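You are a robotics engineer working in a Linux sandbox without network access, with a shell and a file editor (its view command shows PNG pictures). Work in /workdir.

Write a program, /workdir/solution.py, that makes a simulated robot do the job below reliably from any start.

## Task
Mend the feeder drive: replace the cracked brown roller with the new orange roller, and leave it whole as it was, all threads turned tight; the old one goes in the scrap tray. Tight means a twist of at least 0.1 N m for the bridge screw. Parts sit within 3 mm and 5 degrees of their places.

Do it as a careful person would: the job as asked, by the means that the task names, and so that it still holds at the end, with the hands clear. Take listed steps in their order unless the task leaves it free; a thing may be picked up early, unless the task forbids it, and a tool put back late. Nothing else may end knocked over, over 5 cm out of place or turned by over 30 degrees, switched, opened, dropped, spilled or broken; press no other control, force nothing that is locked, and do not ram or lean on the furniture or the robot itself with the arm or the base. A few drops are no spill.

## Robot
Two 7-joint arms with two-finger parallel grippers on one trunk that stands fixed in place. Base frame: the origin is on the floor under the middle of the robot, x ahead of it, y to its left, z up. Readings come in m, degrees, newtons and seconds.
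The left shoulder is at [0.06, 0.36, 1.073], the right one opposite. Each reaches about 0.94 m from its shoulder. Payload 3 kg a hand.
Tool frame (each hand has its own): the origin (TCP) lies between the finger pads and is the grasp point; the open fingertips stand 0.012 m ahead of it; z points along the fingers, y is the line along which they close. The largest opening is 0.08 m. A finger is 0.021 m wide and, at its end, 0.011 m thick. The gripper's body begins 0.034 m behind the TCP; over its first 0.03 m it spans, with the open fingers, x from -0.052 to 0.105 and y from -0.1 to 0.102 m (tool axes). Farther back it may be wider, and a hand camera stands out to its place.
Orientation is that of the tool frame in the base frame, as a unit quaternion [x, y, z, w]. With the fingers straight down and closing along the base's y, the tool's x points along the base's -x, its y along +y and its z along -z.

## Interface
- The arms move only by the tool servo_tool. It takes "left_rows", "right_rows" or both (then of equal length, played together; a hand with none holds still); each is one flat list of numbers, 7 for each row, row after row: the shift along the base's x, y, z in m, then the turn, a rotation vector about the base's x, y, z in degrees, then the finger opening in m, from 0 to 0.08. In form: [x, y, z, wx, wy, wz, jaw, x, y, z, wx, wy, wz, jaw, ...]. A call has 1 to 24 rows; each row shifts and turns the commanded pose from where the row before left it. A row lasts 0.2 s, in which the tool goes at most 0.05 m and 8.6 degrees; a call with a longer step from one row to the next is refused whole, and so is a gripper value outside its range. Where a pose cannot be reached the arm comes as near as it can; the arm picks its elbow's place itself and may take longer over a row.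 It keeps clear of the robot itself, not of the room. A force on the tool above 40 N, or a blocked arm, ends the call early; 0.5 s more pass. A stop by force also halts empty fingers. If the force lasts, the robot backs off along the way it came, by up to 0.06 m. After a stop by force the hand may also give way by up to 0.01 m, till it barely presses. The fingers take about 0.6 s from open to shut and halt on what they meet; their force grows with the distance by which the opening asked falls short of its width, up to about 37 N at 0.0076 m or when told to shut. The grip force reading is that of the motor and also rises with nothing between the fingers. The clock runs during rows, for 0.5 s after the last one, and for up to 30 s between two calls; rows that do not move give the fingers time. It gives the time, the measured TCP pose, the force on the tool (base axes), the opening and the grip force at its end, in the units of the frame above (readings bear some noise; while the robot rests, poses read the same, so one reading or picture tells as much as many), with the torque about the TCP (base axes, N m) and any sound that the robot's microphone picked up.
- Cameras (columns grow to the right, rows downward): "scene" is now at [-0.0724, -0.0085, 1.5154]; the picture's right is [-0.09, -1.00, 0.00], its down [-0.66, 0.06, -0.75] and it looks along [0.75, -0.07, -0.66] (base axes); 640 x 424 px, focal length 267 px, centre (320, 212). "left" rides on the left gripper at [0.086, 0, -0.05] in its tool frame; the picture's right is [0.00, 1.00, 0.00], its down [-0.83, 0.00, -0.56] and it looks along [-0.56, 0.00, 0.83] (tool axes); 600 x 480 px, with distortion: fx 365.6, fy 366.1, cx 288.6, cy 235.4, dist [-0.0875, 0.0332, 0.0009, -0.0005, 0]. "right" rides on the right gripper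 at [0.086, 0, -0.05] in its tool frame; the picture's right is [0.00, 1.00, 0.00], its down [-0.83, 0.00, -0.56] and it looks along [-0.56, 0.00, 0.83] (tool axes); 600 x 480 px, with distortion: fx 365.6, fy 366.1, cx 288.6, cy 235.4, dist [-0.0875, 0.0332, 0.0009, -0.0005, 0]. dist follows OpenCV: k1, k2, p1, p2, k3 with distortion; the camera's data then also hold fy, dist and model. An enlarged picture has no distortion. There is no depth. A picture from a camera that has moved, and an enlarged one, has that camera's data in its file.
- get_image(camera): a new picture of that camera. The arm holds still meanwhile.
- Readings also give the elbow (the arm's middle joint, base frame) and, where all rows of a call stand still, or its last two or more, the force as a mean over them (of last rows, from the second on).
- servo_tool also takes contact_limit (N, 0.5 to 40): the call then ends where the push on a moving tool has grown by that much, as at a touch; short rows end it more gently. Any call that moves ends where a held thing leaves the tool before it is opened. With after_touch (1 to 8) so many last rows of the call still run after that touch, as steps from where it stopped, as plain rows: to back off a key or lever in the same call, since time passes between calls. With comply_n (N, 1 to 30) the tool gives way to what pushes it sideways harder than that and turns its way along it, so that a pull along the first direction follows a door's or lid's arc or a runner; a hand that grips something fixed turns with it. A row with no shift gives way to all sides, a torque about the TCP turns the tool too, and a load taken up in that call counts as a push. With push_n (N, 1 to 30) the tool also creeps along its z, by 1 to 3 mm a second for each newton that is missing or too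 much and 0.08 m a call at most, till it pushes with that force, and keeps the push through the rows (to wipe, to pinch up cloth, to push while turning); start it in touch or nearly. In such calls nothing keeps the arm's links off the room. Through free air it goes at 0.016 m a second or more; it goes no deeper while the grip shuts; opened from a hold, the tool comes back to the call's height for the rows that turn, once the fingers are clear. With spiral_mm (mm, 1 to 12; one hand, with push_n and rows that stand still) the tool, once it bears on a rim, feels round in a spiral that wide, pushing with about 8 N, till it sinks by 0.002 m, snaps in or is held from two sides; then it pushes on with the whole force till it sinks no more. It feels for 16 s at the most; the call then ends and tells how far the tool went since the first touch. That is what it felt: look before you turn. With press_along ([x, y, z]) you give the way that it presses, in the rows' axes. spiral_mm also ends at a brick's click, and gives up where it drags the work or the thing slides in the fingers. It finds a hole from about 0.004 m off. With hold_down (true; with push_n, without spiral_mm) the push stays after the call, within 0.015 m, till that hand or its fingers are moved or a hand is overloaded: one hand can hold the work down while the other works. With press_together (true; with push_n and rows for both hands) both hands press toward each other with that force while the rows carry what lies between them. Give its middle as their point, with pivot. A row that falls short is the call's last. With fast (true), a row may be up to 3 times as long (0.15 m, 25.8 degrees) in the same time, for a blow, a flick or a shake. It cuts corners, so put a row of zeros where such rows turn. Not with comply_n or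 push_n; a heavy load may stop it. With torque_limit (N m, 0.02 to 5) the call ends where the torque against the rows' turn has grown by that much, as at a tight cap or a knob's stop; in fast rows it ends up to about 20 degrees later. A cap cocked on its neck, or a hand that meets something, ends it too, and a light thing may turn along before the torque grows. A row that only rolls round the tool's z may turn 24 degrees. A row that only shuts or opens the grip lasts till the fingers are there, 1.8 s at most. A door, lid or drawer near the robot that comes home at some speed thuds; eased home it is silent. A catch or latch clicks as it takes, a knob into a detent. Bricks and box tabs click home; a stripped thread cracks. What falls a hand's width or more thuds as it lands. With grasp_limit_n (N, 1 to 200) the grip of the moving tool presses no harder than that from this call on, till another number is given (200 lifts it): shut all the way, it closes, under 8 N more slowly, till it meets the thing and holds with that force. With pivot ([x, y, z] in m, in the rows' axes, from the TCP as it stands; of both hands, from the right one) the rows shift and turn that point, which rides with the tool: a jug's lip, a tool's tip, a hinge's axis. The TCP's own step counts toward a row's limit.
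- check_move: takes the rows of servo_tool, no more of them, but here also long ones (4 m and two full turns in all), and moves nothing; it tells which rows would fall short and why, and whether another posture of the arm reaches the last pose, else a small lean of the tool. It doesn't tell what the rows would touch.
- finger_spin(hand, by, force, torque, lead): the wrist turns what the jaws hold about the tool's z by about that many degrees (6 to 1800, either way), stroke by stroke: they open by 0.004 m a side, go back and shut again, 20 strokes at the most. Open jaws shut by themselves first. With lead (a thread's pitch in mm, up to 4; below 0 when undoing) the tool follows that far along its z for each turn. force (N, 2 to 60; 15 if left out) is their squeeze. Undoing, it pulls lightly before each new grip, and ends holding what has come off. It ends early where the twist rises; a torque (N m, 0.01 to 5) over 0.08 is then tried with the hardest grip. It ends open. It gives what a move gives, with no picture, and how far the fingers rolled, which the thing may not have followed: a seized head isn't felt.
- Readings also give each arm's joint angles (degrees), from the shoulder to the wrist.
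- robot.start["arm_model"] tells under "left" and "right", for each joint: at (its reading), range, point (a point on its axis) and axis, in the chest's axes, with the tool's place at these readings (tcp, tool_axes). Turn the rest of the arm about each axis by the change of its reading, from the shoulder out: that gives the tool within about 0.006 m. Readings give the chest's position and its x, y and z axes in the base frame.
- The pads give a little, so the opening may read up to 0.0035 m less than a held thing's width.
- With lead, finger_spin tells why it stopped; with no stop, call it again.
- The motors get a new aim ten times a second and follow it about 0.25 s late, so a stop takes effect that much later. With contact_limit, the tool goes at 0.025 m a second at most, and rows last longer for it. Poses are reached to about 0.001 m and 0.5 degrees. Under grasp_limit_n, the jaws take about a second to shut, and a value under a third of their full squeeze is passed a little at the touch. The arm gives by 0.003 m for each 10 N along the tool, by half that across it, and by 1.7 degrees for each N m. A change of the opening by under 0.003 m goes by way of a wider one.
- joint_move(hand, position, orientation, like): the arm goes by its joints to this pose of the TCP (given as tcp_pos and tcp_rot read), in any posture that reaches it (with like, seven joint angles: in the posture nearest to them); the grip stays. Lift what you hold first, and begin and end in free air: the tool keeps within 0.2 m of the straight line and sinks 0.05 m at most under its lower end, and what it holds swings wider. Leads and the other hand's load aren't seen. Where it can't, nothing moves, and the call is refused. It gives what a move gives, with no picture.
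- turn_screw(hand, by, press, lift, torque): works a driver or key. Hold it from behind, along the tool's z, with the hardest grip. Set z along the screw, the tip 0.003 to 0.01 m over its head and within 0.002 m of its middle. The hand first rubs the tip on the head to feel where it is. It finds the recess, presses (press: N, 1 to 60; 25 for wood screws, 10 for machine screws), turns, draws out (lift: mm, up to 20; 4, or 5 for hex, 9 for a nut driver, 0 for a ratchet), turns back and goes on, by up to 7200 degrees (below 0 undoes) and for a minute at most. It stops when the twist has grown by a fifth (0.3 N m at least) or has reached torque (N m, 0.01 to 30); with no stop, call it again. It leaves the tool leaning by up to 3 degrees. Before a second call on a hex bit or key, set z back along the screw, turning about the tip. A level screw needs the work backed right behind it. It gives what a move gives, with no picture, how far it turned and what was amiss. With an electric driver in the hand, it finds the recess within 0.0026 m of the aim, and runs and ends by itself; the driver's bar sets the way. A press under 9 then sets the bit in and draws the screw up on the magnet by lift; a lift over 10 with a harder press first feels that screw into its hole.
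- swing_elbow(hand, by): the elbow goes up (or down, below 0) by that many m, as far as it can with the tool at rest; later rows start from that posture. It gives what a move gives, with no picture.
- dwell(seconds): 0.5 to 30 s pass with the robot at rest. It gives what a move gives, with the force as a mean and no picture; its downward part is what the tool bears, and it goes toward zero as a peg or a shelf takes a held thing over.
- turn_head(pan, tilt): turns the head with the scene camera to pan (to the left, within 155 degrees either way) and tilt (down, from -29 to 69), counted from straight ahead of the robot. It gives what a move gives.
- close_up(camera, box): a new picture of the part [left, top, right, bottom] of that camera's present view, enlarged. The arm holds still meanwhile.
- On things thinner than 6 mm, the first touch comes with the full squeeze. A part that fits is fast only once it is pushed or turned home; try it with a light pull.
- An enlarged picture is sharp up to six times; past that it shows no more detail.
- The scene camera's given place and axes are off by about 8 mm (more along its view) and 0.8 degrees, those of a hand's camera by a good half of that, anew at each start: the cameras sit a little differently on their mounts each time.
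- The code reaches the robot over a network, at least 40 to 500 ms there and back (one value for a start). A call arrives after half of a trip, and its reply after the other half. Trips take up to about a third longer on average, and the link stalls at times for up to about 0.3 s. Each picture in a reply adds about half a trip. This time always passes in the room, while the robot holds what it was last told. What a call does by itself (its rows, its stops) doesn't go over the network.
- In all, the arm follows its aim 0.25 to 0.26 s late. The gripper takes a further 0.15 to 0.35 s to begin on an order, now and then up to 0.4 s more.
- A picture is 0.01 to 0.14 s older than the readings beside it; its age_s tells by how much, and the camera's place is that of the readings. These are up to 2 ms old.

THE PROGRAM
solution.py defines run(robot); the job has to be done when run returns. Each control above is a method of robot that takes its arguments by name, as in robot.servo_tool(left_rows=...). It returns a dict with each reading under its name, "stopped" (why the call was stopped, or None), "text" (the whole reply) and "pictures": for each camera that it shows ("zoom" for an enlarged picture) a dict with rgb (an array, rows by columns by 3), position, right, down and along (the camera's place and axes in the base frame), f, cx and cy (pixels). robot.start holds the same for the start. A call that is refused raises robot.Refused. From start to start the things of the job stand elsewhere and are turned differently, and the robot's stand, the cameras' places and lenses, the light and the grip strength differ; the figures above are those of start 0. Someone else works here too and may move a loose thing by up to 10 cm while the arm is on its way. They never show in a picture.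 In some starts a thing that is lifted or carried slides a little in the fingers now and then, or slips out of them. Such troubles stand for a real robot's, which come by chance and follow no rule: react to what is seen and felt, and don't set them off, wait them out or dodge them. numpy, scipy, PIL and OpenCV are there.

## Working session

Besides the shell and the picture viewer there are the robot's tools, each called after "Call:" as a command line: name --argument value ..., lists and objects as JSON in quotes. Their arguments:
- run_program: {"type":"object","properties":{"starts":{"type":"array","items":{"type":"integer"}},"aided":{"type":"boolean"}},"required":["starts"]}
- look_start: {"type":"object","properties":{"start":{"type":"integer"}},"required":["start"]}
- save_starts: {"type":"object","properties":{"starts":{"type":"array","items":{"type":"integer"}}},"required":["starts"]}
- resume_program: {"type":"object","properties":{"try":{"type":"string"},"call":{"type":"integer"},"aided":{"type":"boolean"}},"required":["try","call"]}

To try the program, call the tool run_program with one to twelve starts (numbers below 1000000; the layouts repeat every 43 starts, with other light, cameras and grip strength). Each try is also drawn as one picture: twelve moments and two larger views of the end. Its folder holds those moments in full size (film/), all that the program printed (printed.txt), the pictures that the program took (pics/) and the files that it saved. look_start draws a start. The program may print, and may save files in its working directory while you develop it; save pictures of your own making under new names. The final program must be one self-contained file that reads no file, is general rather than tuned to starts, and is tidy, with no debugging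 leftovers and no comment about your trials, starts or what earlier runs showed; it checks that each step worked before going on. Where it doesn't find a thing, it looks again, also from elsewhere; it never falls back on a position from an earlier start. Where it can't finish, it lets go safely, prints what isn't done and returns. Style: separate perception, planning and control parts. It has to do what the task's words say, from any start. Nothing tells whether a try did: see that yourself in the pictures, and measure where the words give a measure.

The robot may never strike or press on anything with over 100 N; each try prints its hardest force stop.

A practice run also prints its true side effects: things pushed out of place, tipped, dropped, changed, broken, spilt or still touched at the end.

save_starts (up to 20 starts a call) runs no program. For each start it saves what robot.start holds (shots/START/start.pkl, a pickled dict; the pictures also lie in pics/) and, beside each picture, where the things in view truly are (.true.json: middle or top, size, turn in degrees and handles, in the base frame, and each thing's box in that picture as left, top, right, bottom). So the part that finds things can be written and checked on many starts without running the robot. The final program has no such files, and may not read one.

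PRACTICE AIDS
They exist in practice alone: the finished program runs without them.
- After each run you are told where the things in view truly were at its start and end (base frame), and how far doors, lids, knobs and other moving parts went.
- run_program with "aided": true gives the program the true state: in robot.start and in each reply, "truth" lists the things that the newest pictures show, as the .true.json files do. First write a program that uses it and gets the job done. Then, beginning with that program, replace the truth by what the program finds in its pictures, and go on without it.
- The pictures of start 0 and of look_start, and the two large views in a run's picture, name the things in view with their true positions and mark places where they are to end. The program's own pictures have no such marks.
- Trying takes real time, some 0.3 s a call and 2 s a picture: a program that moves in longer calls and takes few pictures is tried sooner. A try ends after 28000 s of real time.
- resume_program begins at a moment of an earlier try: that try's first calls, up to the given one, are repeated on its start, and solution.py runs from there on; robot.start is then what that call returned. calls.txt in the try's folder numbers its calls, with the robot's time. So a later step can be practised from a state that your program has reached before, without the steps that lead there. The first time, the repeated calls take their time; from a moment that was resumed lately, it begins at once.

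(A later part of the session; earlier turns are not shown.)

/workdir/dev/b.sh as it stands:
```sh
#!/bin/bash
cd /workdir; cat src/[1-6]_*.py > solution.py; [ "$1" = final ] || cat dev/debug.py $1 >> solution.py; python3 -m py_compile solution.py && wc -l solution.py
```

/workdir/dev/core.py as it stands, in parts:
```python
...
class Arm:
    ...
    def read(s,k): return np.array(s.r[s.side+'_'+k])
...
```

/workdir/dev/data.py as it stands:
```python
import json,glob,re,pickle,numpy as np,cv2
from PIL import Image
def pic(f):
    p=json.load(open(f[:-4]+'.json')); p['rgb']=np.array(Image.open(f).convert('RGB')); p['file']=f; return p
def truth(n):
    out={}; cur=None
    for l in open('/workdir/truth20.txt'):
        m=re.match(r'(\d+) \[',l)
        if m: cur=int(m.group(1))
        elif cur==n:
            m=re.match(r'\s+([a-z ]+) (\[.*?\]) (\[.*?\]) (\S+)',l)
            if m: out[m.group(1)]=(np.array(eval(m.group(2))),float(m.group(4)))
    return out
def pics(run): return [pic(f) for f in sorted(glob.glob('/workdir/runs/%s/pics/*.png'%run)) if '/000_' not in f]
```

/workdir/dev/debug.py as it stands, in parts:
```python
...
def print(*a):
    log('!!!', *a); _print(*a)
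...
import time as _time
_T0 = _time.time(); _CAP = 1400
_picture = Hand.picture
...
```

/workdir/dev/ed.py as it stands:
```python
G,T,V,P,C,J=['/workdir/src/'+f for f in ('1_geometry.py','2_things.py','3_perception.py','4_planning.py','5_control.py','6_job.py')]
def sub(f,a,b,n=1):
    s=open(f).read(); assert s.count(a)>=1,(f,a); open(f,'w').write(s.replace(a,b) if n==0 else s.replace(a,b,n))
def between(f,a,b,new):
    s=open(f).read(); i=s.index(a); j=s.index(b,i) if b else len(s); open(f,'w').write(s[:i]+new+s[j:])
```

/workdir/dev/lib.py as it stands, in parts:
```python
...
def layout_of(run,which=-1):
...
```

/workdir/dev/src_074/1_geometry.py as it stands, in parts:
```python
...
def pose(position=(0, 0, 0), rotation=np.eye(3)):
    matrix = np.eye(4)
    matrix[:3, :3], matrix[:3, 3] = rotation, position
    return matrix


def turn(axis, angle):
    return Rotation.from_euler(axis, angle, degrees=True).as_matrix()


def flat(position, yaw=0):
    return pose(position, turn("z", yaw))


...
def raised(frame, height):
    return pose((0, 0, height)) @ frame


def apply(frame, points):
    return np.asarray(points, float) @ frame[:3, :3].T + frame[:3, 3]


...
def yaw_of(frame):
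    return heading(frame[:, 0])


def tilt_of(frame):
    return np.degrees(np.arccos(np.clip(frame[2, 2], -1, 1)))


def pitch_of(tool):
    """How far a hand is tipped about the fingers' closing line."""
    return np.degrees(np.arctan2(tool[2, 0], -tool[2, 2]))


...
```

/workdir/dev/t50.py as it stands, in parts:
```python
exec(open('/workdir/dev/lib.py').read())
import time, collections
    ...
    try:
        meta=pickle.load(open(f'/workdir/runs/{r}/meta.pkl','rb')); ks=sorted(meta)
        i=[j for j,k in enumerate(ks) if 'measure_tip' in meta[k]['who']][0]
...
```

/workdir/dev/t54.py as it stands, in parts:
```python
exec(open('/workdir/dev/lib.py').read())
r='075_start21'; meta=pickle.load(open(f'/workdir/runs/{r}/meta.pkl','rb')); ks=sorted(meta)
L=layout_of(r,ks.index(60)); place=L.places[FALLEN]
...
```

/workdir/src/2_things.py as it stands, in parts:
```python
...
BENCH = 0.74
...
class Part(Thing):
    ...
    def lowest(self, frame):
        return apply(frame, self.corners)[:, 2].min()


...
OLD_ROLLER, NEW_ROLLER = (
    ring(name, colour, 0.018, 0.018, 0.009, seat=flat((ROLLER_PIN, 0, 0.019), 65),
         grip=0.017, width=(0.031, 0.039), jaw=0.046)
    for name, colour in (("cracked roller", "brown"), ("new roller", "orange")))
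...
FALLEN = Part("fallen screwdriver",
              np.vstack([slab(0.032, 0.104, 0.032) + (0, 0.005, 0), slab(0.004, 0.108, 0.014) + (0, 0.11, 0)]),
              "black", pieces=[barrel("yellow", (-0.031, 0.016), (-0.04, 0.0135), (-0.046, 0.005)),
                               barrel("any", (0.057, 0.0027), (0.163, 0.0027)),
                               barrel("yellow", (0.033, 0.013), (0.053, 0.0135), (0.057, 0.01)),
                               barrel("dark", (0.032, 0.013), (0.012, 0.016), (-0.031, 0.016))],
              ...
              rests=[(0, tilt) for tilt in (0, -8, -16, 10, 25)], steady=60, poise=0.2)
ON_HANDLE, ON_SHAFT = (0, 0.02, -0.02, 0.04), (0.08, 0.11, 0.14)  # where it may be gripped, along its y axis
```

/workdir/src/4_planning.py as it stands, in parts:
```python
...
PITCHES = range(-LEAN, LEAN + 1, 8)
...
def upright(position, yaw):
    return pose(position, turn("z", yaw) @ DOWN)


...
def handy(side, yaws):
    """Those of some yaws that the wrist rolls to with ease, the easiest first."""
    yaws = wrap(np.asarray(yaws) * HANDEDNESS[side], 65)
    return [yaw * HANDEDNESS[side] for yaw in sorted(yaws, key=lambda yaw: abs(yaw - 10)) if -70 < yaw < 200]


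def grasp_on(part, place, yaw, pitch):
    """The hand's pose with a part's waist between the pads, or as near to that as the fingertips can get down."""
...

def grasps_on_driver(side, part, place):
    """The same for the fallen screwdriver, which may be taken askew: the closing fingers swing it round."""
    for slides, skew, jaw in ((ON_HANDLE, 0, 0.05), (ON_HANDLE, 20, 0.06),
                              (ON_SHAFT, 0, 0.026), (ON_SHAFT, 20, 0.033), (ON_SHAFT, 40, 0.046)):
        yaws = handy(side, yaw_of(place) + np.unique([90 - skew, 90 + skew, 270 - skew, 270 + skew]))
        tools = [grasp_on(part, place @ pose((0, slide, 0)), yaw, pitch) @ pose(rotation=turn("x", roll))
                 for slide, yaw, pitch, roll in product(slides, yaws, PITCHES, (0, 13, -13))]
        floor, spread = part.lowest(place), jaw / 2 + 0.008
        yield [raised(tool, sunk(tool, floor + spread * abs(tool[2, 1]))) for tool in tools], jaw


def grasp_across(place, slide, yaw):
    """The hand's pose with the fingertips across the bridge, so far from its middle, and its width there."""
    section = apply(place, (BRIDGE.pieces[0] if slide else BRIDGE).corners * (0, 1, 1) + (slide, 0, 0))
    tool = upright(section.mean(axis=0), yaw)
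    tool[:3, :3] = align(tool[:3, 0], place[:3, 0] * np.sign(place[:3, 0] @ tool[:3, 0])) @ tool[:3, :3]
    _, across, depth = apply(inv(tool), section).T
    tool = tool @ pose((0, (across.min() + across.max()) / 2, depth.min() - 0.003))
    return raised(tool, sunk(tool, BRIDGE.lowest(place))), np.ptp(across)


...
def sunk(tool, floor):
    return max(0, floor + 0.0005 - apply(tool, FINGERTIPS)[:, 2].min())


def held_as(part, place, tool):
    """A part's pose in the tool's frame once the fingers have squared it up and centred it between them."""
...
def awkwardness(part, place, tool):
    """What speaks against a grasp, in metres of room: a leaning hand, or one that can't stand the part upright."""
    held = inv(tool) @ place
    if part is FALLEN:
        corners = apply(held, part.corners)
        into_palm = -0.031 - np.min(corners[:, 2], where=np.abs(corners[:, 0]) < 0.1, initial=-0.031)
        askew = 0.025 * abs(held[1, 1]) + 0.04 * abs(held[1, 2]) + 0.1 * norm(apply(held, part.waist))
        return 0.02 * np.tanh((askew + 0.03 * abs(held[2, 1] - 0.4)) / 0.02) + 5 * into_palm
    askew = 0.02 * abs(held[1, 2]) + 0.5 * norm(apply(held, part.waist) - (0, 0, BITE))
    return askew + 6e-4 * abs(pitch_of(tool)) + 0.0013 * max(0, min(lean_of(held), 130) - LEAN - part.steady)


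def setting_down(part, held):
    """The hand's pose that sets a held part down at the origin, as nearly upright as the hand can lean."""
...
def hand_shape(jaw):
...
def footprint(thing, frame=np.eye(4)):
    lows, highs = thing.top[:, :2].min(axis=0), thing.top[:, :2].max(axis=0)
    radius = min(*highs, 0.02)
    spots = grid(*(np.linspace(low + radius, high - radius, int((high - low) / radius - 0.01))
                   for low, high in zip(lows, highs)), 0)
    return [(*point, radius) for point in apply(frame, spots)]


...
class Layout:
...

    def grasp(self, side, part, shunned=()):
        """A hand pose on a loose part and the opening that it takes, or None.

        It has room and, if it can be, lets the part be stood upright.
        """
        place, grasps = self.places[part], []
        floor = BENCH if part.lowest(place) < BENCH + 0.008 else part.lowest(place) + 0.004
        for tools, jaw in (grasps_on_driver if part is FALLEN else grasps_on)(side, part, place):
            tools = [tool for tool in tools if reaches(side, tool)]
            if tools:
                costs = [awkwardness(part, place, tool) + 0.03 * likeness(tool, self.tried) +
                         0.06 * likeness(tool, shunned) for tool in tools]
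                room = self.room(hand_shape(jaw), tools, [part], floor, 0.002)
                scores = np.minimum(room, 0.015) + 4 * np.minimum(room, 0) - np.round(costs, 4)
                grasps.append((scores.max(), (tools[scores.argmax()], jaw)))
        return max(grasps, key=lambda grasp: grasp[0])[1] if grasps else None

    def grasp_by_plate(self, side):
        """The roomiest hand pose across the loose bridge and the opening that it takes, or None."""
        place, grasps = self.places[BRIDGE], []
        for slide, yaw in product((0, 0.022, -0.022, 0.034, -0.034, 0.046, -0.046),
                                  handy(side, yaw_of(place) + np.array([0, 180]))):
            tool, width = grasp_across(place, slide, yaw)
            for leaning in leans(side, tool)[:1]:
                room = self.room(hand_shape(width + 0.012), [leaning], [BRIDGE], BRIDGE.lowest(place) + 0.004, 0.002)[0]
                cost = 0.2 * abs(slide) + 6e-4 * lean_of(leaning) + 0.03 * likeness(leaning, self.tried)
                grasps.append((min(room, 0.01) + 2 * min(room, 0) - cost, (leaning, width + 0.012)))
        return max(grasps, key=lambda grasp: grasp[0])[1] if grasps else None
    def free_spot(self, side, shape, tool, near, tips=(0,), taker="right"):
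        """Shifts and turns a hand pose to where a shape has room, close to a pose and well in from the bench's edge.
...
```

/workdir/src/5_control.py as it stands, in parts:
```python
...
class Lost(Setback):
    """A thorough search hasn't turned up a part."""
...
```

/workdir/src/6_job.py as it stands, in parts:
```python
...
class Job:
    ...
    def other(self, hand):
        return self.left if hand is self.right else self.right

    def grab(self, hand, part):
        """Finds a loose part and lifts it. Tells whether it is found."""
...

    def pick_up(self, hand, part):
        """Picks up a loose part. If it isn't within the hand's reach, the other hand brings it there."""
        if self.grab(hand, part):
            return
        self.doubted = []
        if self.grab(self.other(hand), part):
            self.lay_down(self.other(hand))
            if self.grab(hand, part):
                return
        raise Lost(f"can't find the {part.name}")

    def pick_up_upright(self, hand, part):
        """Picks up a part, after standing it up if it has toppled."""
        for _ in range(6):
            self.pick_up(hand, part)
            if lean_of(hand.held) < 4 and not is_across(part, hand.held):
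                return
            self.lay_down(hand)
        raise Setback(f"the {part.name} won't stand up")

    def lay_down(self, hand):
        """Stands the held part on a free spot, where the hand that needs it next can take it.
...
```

View /workdir/m.png

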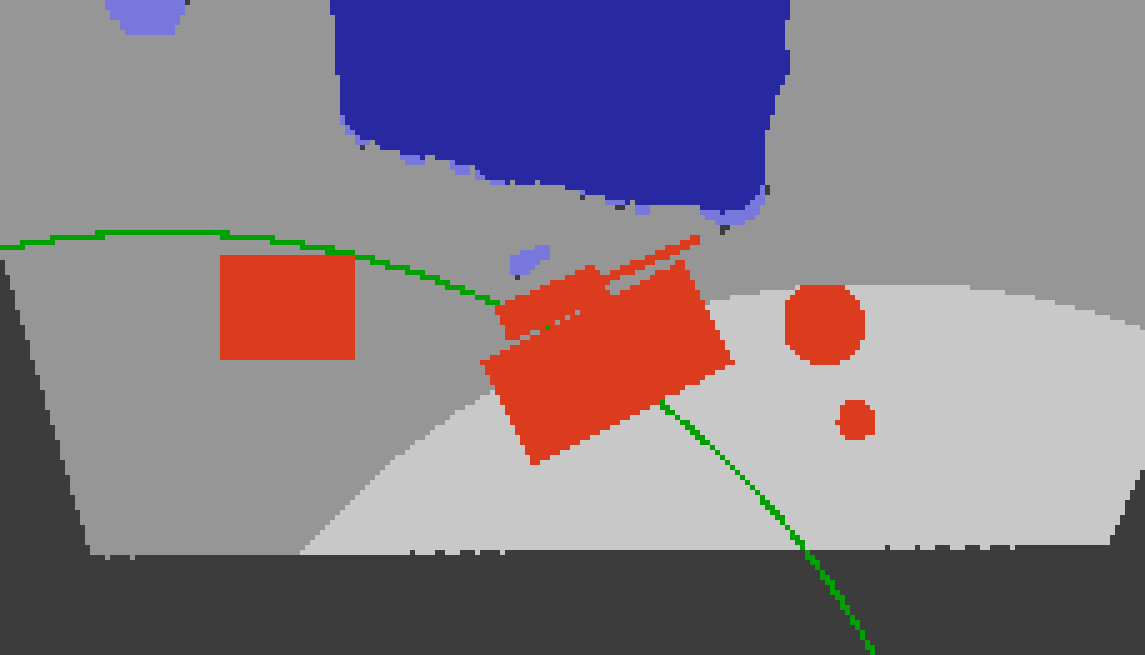

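```bash
cd /workdir; cat > /tmp/ed3.py <<'E'
exec(open('/workdir/dev/ed.py').read())
between(P,'def grasps_on_driver','def grasp_across','''def grasps_on_driver(side, part, place):
    """The same for the fallen screwdriver, which may be taken askew: the closing fingers swing it round."""
    for slides, skew, jaw, rise in ((ON_HANDLE, 0, 0.05, 0), (ON_HANDLE, 0, 0.05, 0.008), (ON_HANDLE, 20, 0.06, 0),
                                    (ON_SHAFT, 0, 0.026, 0), (ON_SHAFT, 20, 0.033, 0), (ON_SHAFT, 40, 0.046, 0)):
        yaws = handy(side, yaw_of(place) + np.unique([90 - skew, 90 + skew, 270 - skew, 270 + skew]))
        tools = [grasp_on(part, place @ pose((0, slide, 0)), yaw, pitch) @ pose(rotation=turn("x", roll))
                 for slide, yaw, pitch, roll in product(slides, yaws, PITCHES, (0, 13, -13))]
        floor, spread = part.lowest(place), jaw / 2 + 0.008
        yield [raised(tool, rise + sunk(tool, floor + spread * abs(tool[2, 1]))) for tool in tools], jaw


''')
sub(P,'''        askew = 0.025 * abs(held[1, 1]) + 0.04 * abs(held[1, 2]) + 0.1 * norm(apply(held, part.waist))
        return 0.02 * np.tanh((askew + 0.03 * abs(held[2, 1] - 0.4)) / 0.02) + 5 * into_palm
''','''        _, along, height = inv(held)[:3, 3]
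        askew = 0.025 * abs(held[1, 1]) + 0.04 * abs(held[1, 2]) + 0.03 * abs(held[2, 1] - 0.4)
        return 0.02 * np.tanh((askew + 0.1 * abs(along) + max(0, height - 0.018)) / 0.02) + 5 * into_palm
''')
between(P,'    def grasp(self, side, part, shunned=()):','        place, grasps = self.places[part], []','''    def rated_grasp(self, side, part, shunned=()):
        """The best grasp on a loose part, with its score: for room, and for letting the part be stood upright."""
''')
sub(P,'''        place, grasps = self.places[part], []
        floor''','''        place, grasps = self.places[part], [(-np.inf, None)]
        floor''')
sub(P,'''                grasps.append((scores.max(), (tools[scores.argmax()], jaw)))
        return max(grasps, key=lambda grasp: grasp[0])[1] if grasps else None
''','''                grasps.append((scores.max(), (tools[scores.argmax()], jaw)))
        return max(grasps, key=lambda grasp: grasp[0])

    def grasp(self, side, part, shunned=()):
        """A hand pose on a loose part and the opening that it takes, or None."""
        return self.rated_grasp(side, part, shunned)[1]

    def better_left_to(self, helper, side, part):
        """Tells whether a part that one hand has failed to get lies much more open to the other."""
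        if part not in self.places or not self.tried:
            return False
        return self.rated_grasp(helper, part)[0] > self.rated_grasp(side, part)[0] + 0.02
''')
between(J,'    def pick_up(self, hand, part):','    def pick_up_upright','''    def pick_up(self, hand, part):
        """Picks up a loose part. If the hand can't get at it, the other hand brings it within reach."""
        helper = self.other(hand)
        if not self.layout.better_left_to(helper.side, hand.side, part) and self.grab(hand, part):
            return
        self.doubted = []
        if self.grab(helper, part):
            self.lay_down(helper)
        elif not self.layout.tried:
            raise Lost(f"can't find the {part.name}")
        if not self.grab(hand, part):
            raise Lost(f"can't find the {part.name}")

''')
sub(T,'ON_SHAFT = (0, 0.02, -0.02, 0.04), (0.08, 0.11, 0.14)','ON_SHAFT = (0, 0.02, -0.02, 0.04), (0.08, 0.11, 0.135)')
E
python3 /tmp/ed3.py; awk 'length>120 {print FILENAME": "FNR}' src/*.py; python3 dev/t50.py | head -9; python3 - <<'E'
exec(open('/workdir/dev/lib.py').read())
r='075_start21'; meta=pickle.load(open(f'/workdir/runs/{r}/meta.pkl','rb')); ks=sorted(meta)
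L=layout_of(r,ks.index(60)); place=L.places[FALLEN]
for s in ('right','left'): sc,(t,j)=L.rated_grasp(s,FALLEN); print(s,sc,t[:3,3],j)
held=held_as(FALLEN,place,t); del L.places[FALLEN]
tool=setting_down(FALLEN,held); shape=hand_shape(.05)+footprint(FALLEN,held)+[(*apply(held,FALLEN.waist),.075)]
tips=-pitch_of(tool)*np.arange(2); f=L.free_spot('left',shape,tool,t,set(tips),'right'); print(f[:3,3],yaw_of(f@held),tilt_of(f@held))
L.places[FALLEN]=flat((*apply(f@held,FALLEN.waist)[:2],BENCH),yaw_of(f@held)); sc,(t,j)=L.rated_grasp('right',FALLEN); print(sc,t[:3,3],j)
# free places: does the plain grasp win?
for yaw in range(0,360,45):
    L.places[FALLEN]=p=flat((.68,-.5,BENCH),yaw); L.places.pop(NEW_ROLLER,None); sc,(t,j)=L.rated_grasp('right',FALLEN); h=inv(t)@p; print(yaw,round(sc,4),j,inv(h)[:3,3],h[1,1:3],h[2,1].round(2))
E
```

```text
126 time 0.8921589908145723
0.003 0.952
0 0.96
-0.004 0.984
-0.01 0.984
-0.02 0.992
-0.5 0.992
Counter({('right', False, 0.0, 0.0): 65, ('right', False, 0.4, 0.2): 11, ('right', True, 0.0, 0.0): 8, ('right', True, 0.3, 0.0): 7, ('right', False, 0.3, 0.0): 6, ('right', True, 0.6, 0.0): 5, ('right', False, 0.1, 0.2): 5, ('right', True, 0.7, 0.2): 5, ('right', True, 0.1, 0.2): 4, ('right', False, 0.0, 0.2): 3, ('right', True, 0.0, 0.2): 2, ('right', False, 0.2, 0.2): 1, ('right', True, 0.4, 0.2): 1, ('right', True, 0.2, 0.2): 1})
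072_start26 [ 1.0572 -0.2015] 169 [ 0.8345 -0.2526] (-1, None)
right -0.1262223593595585 [ 0.8503 -0.1475  0.7599] 0.033
left -0.014700000000000001 [ 0.7885 -0.0035  0.7703] 0.05
[0.6376 0.1204 0.7701] -103.66527849784346 11.017960500189886
0.014499999999999999 [0.6574 0.1156 0.7564] 0.05
0 0.0145 0.05 [-0.     -0.0026  0.0164] [0. 0.] 0.41
45 0.0145 0.05 [-0.     -0.0026  0.0164] [-0.  0.] 0.41
90 0.0145 0.05 [ 0.     -0.0026  0.0164] [0. 0.] 0.41
135 0.0145 0.05 [ 0.     -0.0026  0.0164] [0. 0.] 0.41
180 0.0145 0.05 [-0.     -0.0026  0.0164] [-0.  0.] 0.41
225 0.0145 0.05 [-0.     -0.0026  0.0164] [0. 0.] 0.41
270 0.0145 0.05 [ 0.     -0.0026  0.0164] [-0.  0.] 0.41
315 0.0145 0.05 [ 0.     -0.0026  0.0164] [-0.  0.] 0.41
```

```bash
cd /workdir; cat > /tmp/ed4.py <<'E'
exec(open('/workdir/dev/ed.py').read())
between(J,'    def pick_up(self, hand, part):','    def pick_up_upright','''    def pick_up(self, hand, part):
        """Picks up a loose part. If the hand can't get at it, the other hand brings it within reach."""
        helper = self.other(hand)
        for taker in (helper, hand) if self.layout.better_left_to(helper.side, hand.side, part) else (hand, helper):
            if self.grab(taker, part):
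                if taker is helper:
                    self.lay_down(helper)
                if taker is hand or self.grab(hand, part):
                    return
            self.doubted = []
        raise Lost(f"can't find the {part.name}")

''')
E
python3 /tmp/ed4.py; awk 'length>120 {print FILENAME": "FNR}' src/*.py; dev/b.sh; python3 -m pyflakes solution.py; sed -i 's/_CAP = 1400/_CAP = 1300/' dev/debug.py; dev/b.sh; cp -r src dev/src_076
```

```text
2276 solution.py
2276 solution.py
python3.13: No module named pyflakes
```

Call:
run_program --starts '[35,36,37,38,39,40,41,42]' --aided false

```text
start 35: the program ran to its end; ended at 1052 s after 529 calls; force stops 0; side effects: none; picture: runs/076_start35/film.png
truly, at the start (base frame, m): feeder drive base middle [0.735, -0.012, 0.767], turned -101.0 degrees; tape sprocket middle [0.739, 0.01, 0.772], turned -101.0 degrees; new orange roller middle [0.656, -0.351, 0.749], turned 30.0 degrees; brass spacer middle [0.73, -0.034, 0.781], turned -101.0 degrees; steel bridge middle [0.735, -0.012, 0.797], turned -101.0 degrees; bridge screw middle [0.748, 0.057, 0.789], turned -101.0 degrees; bridge screw middle [0.721, -0.08, 0.789], turned -101.0 degrees; cracked brown roller middle [0.73, -0.034, 0.768], turned -101.0 degrees; scrap top [0.8, 0.2, 0.744], turned -90.0 degrees; cross screwdriver middle [0.782, -0.356, 0.846], turned -107.0 degrees; scrap tray middle [0.8, 0.2, 0.755], turned -90.0 degrees
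truly, at the end (base frame, m): feeder drive base middle [0.734, -0.012, 0.767], turned -100.0 degrees; tape sprocket middle [0.737, 0.011, 0.772], turned -100.0 degrees; new orange roller middle [0.73, -0.034, 0.768], turned 131.0 degrees; brass spacer middle [0.73, -0.034, 0.781], turned -123.0 degrees; steel bridge middle [0.734, -0.012, 0.797], turned -100.0 degrees; bridge screw middle [0.746, 0.057, 0.789], turned -123.0 degrees; bridge screw middle [0.722, -0.081, 0.789], turned 36.0 degrees; cracked brown roller middle [0.804, 0.198, 0.753], turned -76.0 degrees; scrap top [0.801, 0.199, 0.744], turned -90.0 degrees; scrap tray middle [0.801, 0.199, 0.755], turned -90.0 degrees; leaflet middle [0.995, -0.014, 0.873], turned -89.0 degrees; cross screwdriver middle [0.776, -0.357, 0.846], turned -56.0 degrees
Trying to put on the bridge: the bridge doesn't lift
Trying to put in the first screw: the screw slipped out of the fingers
Trying to tighten the screws: the screwdriver slipped out of the fingers
TIME CAP
real 1308 s, calls 529

start 36: the program ran to its end; ended at 1020 s after 569 calls; force stops 0; side effects: fd driver is still touched; picture: runs/076_start36/film.png
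truly, at the start (base frame, m): feeder drive base middle [0.788, 0.023, 0.767], turned -144.0 degrees; tape sprocket middle [0.806, 0.036, 0.772], turned -144.0 degrees; new orange roller middle [0.72, -0.177, 0.749], turned -51.0 degrees; brass spacer middle [0.77, 0.01, 0.781], turned -144.0 degrees; steel bridge middle [0.788, 0.023, 0.797], turned -144.0 degrees; bridge screw middle [0.845, 0.065, 0.789], turned -144.0 degrees; bridge screw middle [0.732, -0.018, 0.789], turned -144.0 degrees; cracked brown roller middle [0.77, 0.01, 0.768], turned -144.0 degrees; scrap top [0.85, 0.25, 0.744], turned -90.0 degrees; cross screwdriver middle [0.832, -0.306, 0.846], turned -107.0 degrees; scrap tray middle [0.85, 0.25, 0.755], turned -90.0 degrees
truly, at the end (base frame, m): feeder drive base middle [0.702, -0.057, 0.767], turned -144.0 degrees; tape sprocket middle [0.721, -0.044, 0.772], turned -143.0 degrees; new orange roller middle [0.684, -0.07, 0.768], turned -14.0 degrees; brass spacer middle [0.685, -0.071, 0.781], turned -77.0 degrees; steel bridge middle [0.703, -0.058, 0.797], turned -144.0 degrees; bridge screw middle [0.759, -0.016, 0.789], turned -156.0 degrees; cracked brown roller middle [0.858, 0.248, 0.753], turned 145.0 degrees; scrap top [0.85, 0.25, 0.744], turned -90.0 degrees; cross screwdriver middle [0.779, -0.129, 0.858], turned -98.0 degrees; leaflet middle [1.13, 0.044, 0.873], turned -91.0 degrees; scrap tray middle [0.85, 0.25, 0.755], turned -90.0 degrees
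Trying to put on the bridge: the bridge doesn't go on its pin
TIME CAP
real 1308 s, calls 569

start 37: the program ran to its end; ended at 971 s after 486 calls; force stops 0; side effects: none; picture: runs/076_start37/film.png
truly, at the start (base frame, m): feeder drive base middle [0.715, -0.023, 0.767], turned -137.0 degrees; tape sprocket middle [0.731, -0.008, 0.772], turned -137.0 degrees; new orange roller middle [0.767, -0.2, 0.749], turned -62.0 degrees; brass spacer middle [0.698, -0.039, 0.781], turned -137.0 degrees; steel bridge middle [0.715, -0.023, 0.797], turned -137.0 degrees; bridge screw middle [0.766, 0.025, 0.789], turned -137.0 degrees; bridge screw middle [0.664, -0.071, 0.789], turned -137.0 degrees; cracked brown roller middle [0.698, -0.039, 0.768], turned -137.0 degrees; scrap top [0.8, 0.2, 0.744], turned -90.0 degrees; cross screwdriver middle [0.782, -0.355, 0.846], turned -107.0 degrees; scrap tray middle [0.8, 0.2, 0.755], turned -90.0 degrees
truly, at the end (base frame, m): feeder drive base middle [0.714, -0.026, 0.767], turned -136.0 degrees; tape sprocket middle [0.73, -0.01, 0.772], turned -136.0 degrees; new orange roller middle [0.697, -0.041, 0.768], turned -74.0 degrees; steel bridge middle [0.714, -0.026, 0.797], turned -137.0 degrees; bridge screw middle [0.663, -0.074, 0.789], turned 141.0 degrees; cracked brown roller middle [0.804, 0.199, 0.753], turned 164.0 degrees; scrap top [0.8, 0.2, 0.744], turned -90.0 degrees; cross screwdriver middle [0.779, -0.352, 0.846], turned -76.0 degrees
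Trying to take out the second screw: the screw doesn't lift
Trying to take out the second screw: the screw doesn't lift
Trying to tighten the screws: the screwdriver slid in the fingers
The feeder drive is mended.
real 1183 s, calls 486

start 38: the program ran to its end; ended at 950 s after 384 calls; force stops 0; side effects: none; picture: runs/076_start38/film.png
truly, at the start (base frame, m): feeder drive base middle [0.741, -0.086, 0.767], turned -103.0 degrees; tape sprocket middle [0.746, -0.064, 0.772], turned -103.0 degrees; new orange roller middle [0.678, -0.371, 0.749], turned 84.0 degrees; brass spacer middle [0.736, -0.108, 0.781], turned -103.0 degrees; steel bridge middle [0.741, -0.086, 0.797], turned -103.0 degrees; bridge screw middle [0.757, -0.018, 0.789], turned -103.0 degrees; bridge screw middle [0.725, -0.154, 0.789], turned -103.0 degrees; cracked brown roller middle [0.736, -0.108, 0.768], turned -103.0 degrees; scrap top [0.85, 0.2, 0.744], turned -90.0 degrees; scrap tray middle [0.85, 0.2, 0.755], turned -90.0 degrees
truly, at the end (base frame, m): feeder drive base middle [0.724, -0.085, 0.767], turned -105.0 degrees; tape sprocket middle [0.73, -0.064, 0.772], turned -105.0 degrees; new orange roller middle [0.678, -0.371, 0.749], turned 84.0 degrees; brass spacer middle [0.719, -0.107, 0.781], turned -105.0 degrees; steel bridge middle [0.725, -0.085, 0.797], turned -105.0 degrees; bridge screw middle [0.738, -0.238, 0.746], turned 84.0 degrees; bridge screw middle [0.72, -0.276, 0.746], turned -107.0 degrees; cracked brown roller middle [0.719, -0.107, 0.768], turned -105.0 degrees; scrap top [0.85, 0.2, 0.744], turned -90.0 degrees; cross screwdriver middle [0.832, -0.355, 0.846], turned -107.0 degrees; scrap tray middle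 [0.85, 0.2, 0.755], turned -90.0 degrees
Trying to take out the second screw: the screw slipped out of the fingers
Trying to take out the second screw: the fingers missed the screw
Trying to take out the second screw: the fingers missed the screw
TIME CAP
real 1304 s, calls 384

start 39: the program ran to its end; ended at 845 s after 434 calls; force stops 0; side effects: none; picture: runs/076_start39/film.png
truly, at the start (base frame, m): feeder drive base middle [0.663, -0.144, 0.767], turned -91.0 degrees; tape sprocket middle [0.664, -0.121, 0.772], turned -91.0 degrees; new orange roller middle [0.764, -0.166, 0.749], turned -3.0 degrees; brass spacer middle [0.663, -0.166, 0.781], turned -91.0 degrees; steel bridge middle [0.663, -0.144, 0.797], turned -91.0 degrees; bridge screw middle [0.664, -0.074, 0.789], turned -91.0 degrees; bridge screw middle [0.662, -0.214, 0.789], turned -91.0 degrees; cracked brown roller middle [0.663, -0.166, 0.768], turned -91.0 degrees; scrap top [0.8, 0.15, 0.744], turned -90.0 degrees; cross screwdriver middle [0.782, -0.405, 0.846], turned -107.0 degrees
truly, at the end (base frame, m): feeder drive base middle [0.666, -0.144, 0.767], turned -90.0 degrees; tape sprocket middle [0.666, -0.122, 0.772], turned -90.0 degrees; new orange roller middle [0.666, -0.167, 0.768], turned -103.0 degrees; brass spacer middle [0.666, -0.167, 0.781], turned -116.0 degrees; steel bridge middle [0.666, -0.144, 0.797], turned -90.0 degrees; bridge screw middle [0.666, -0.074, 0.789], turned -71.0 degrees; bridge screw middle [0.666, -0.214, 0.789], turned -120.0 degrees; cracked brown roller middle [0.804, 0.149, 0.753], turned -72.0 degrees; scrap top [0.8, 0.15, 0.744], turned -90.0 degrees; cross screwdriver middle [0.78, -0.408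, 0.846], turned -75.0 degrees
Trying to take off the cracked roller: the cracked roller slipped out of the fingers
The feeder drive is mended.
real 1060 s, calls 434

start 40: the program ran to its end; ended at 875 s after 467 calls; force stops 0; side effects: none; picture: runs/076_start40/film.png
truly, at the start (base frame, m): feeder drive base middle [0.791, -0.134, 0.767], turned -40.0 degrees; tape sprocket middle [0.774, -0.12, 0.772], turned -40.0 degrees; new orange roller middle [0.735, -0.337, 0.749], turned -64.0 degrees; brass spacer middle [0.808, -0.149, 0.781], turned -40.0 degrees; steel bridge middle [0.791, -0.134, 0.797], turned -40.0 degrees; bridge screw middle [0.737, -0.089, 0.789], turned -40.0 degrees; bridge screw middle [0.844, -0.179, 0.789], turned -40.0 degrees; cracked brown roller middle [0.808, -0.149, 0.768], turned -40.0 degrees; scrap top [0.78, 0.076, 0.744], turned -154.0 degrees; scrap tray middle [0.78, 0.076, 0.755], turned -154.0 degrees; cross screwdriver middle [0.882, -0.355, 0.846], turned -107.0 degrees
truly, at the end (base frame, m): feeder drive base middle [0.789, -0.14, 0.767], turned -40.0 degrees; tape sprocket middle [0.772, -0.125, 0.772], turned -40.0 degrees; new orange roller middle [0.806, -0.154, 0.768], turned 44.0 degrees; brass spacer middle [0.807, -0.154, 0.781], turned -65.0 degrees; steel bridge middle [0.789, -0.139, 0.797], turned -41.0 degrees; bridge screw middle [0.736, -0.094, 0.789], turned -39.0 degrees; bridge screw middle [0.843, -0.185, 0.789], turned -30.0 degrees; cracked brown roller middle [0.785, 0.076, 0.753], turned -176.0 degrees; scrap top [0.78, 0.076, 0.744], turned -155.0 degrees
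The feeder drive is mended.
real 1114 s, calls 467

start 41: the program ran to its end; ended at 1174 s after 555 calls; force stops 0; side effects: none; picture: runs/076_start41/film.png
truly, at the start (base frame, m): feeder drive base middle [0.712, -0.1, 0.767], turned -74.0 degrees; tape sprocket middle [0.706, -0.078, 0.772], turned -74.0 degrees; new orange roller middle [0.575, -0.055, 0.749], turned -16.0 degrees; brass spacer middle [0.718, -0.121, 0.781], turned -74.0 degrees; steel bridge middle [0.712, -0.1, 0.797], turned -74.0 degrees; bridge screw middle [0.693, -0.032, 0.789], turned -74.0 degrees; bridge screw middle [0.731, -0.167, 0.789], turned -74.0 degrees; cracked brown roller middle [0.718, -0.121, 0.768], turned -74.0 degrees; scrap top [0.8, 0.25, 0.744], turned -90.0 degrees; cross screwdriver middle [0.782, -0.306, 0.846], turned -107.0 degrees; scrap tray middle [0.8, 0.25, 0.755], turned -90.0 degrees
truly, at the end (base frame, m): feeder drive base middle [0.713, -0.1, 0.767], turned -74.0 degrees; tape sprocket middle [0.707, -0.079, 0.772], turned -73.0 degrees; new orange roller middle [0.72, -0.122, 0.768], turned 99.0 degrees; brass spacer middle [0.72, -0.122, 0.781], turned -61.0 degrees; steel bridge middle [0.713, -0.1, 0.797], turned -74.0 degrees; bridge screw middle [0.693, -0.033, 0.789], turned -106.0 degrees; bridge screw middle [0.733, -0.168, 0.789], turned -86.0 degrees; cracked brown roller middle [0.805, 0.251, 0.753], turned 0.0 degrees; scrap top [0.8, 0.25, 0.744], turned -90.0 degrees
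Trying to put on the bridge: the bridge slipped out of the fingers
Trying to put the screwdriver back: the screwdriver slipped out of the fingers
Trying to put the screwdriver back: the screwdriver doesn't go into its holder
Trying to put the screwdriver back: something is in the way of the fallen screwdriver
Trying to put the screwdriver back: something is in the way of the fallen screwdriver
Trying to put the screwdriver back: something is in the way of the fallen screwdriver
Trying to put the screwdriver back: something is in the way of the fallen screwdriver
Trying to put the screwdriver back: something is in the way of the fallen screwdriver
Trying to put the screwdriver back: something is in the way of the fallen screwdriver
Trying to put the screwdriver back: something is in the way of the fallen screwdriver
Trying to put the screwdriver back: no room on the bench
Trying to take the hands away: no room on the bench
Trying to take the hands away: no room on the bench
Trying to take the hands away: no room on the bench
Trying to take the hands away: no room on the bench
Trying to take the hands away: no room on the bench
Trying to take the hands away: no room on the bench
Trying to take the hands away: no room on the bench
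Trying to take the hands away: no room on the bench
Trying to take the hands away: no room on the bench
Trying to take the hands away: no room on the bench
Not done: put the screwdriver back; put the drive back in its place
real 1379 s, calls 555

start 42: the program ran to its end; ended at 837 s after 502 calls; force stops 1, the hardest at 40 N; side effects: none; picture: runs/076_start42/film.png
truly, at the start (base frame, m): feeder drive base middle [0.732, 0.017, 0.767], turned -93.0 degrees; tape sprocket middle [0.733, 0.039, 0.772], turned -93.0 degrees; new orange roller middle [0.627, -0.256, 0.749], turned 171.0 degrees; brass spacer middle [0.731, -0.006, 0.781], turned -93.0 degrees; steel bridge middle [0.732, 0.017, 0.797], turned -93.0 degrees; bridge screw middle [0.736, 0.087, 0.789], turned -93.0 degrees; bridge screw middle [0.728, -0.053, 0.789], turned -93.0 degrees; cracked brown roller middle [0.731, -0.006, 0.768], turned -93.0 degrees; scrap top [0.85, 0.3, 0.744], turned -90.0 degrees; scrap tray middle [0.85, 0.3, 0.755], turned -90.0 degrees; cross screwdriver middle [0.832, -0.256, 0.846], turned -107.0 degrees
truly, at the end (base frame, m): feeder drive base middle [0.732, 0.015, 0.767], turned -94.0 degrees; tape sprocket middle [0.733, 0.037, 0.772], turned -94.0 degrees; new orange roller middle [0.73, -0.007, 0.768], turned -133.0 degrees; brass spacer middle [0.731, -0.007, 0.781], turned -115.0 degrees; steel bridge middle [0.732, 0.015, 0.797], turned -94.0 degrees; bridge screw middle [0.727, -0.055, 0.789], turned -117.0 degrees; cracked brown roller middle [0.852, 0.3, 0.753], turned -123.0 degrees; scrap top [0.851, 0.3, 0.744], turned -90.0 degrees
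The feeder drive is mended.
real 1073 s, calls 502
```

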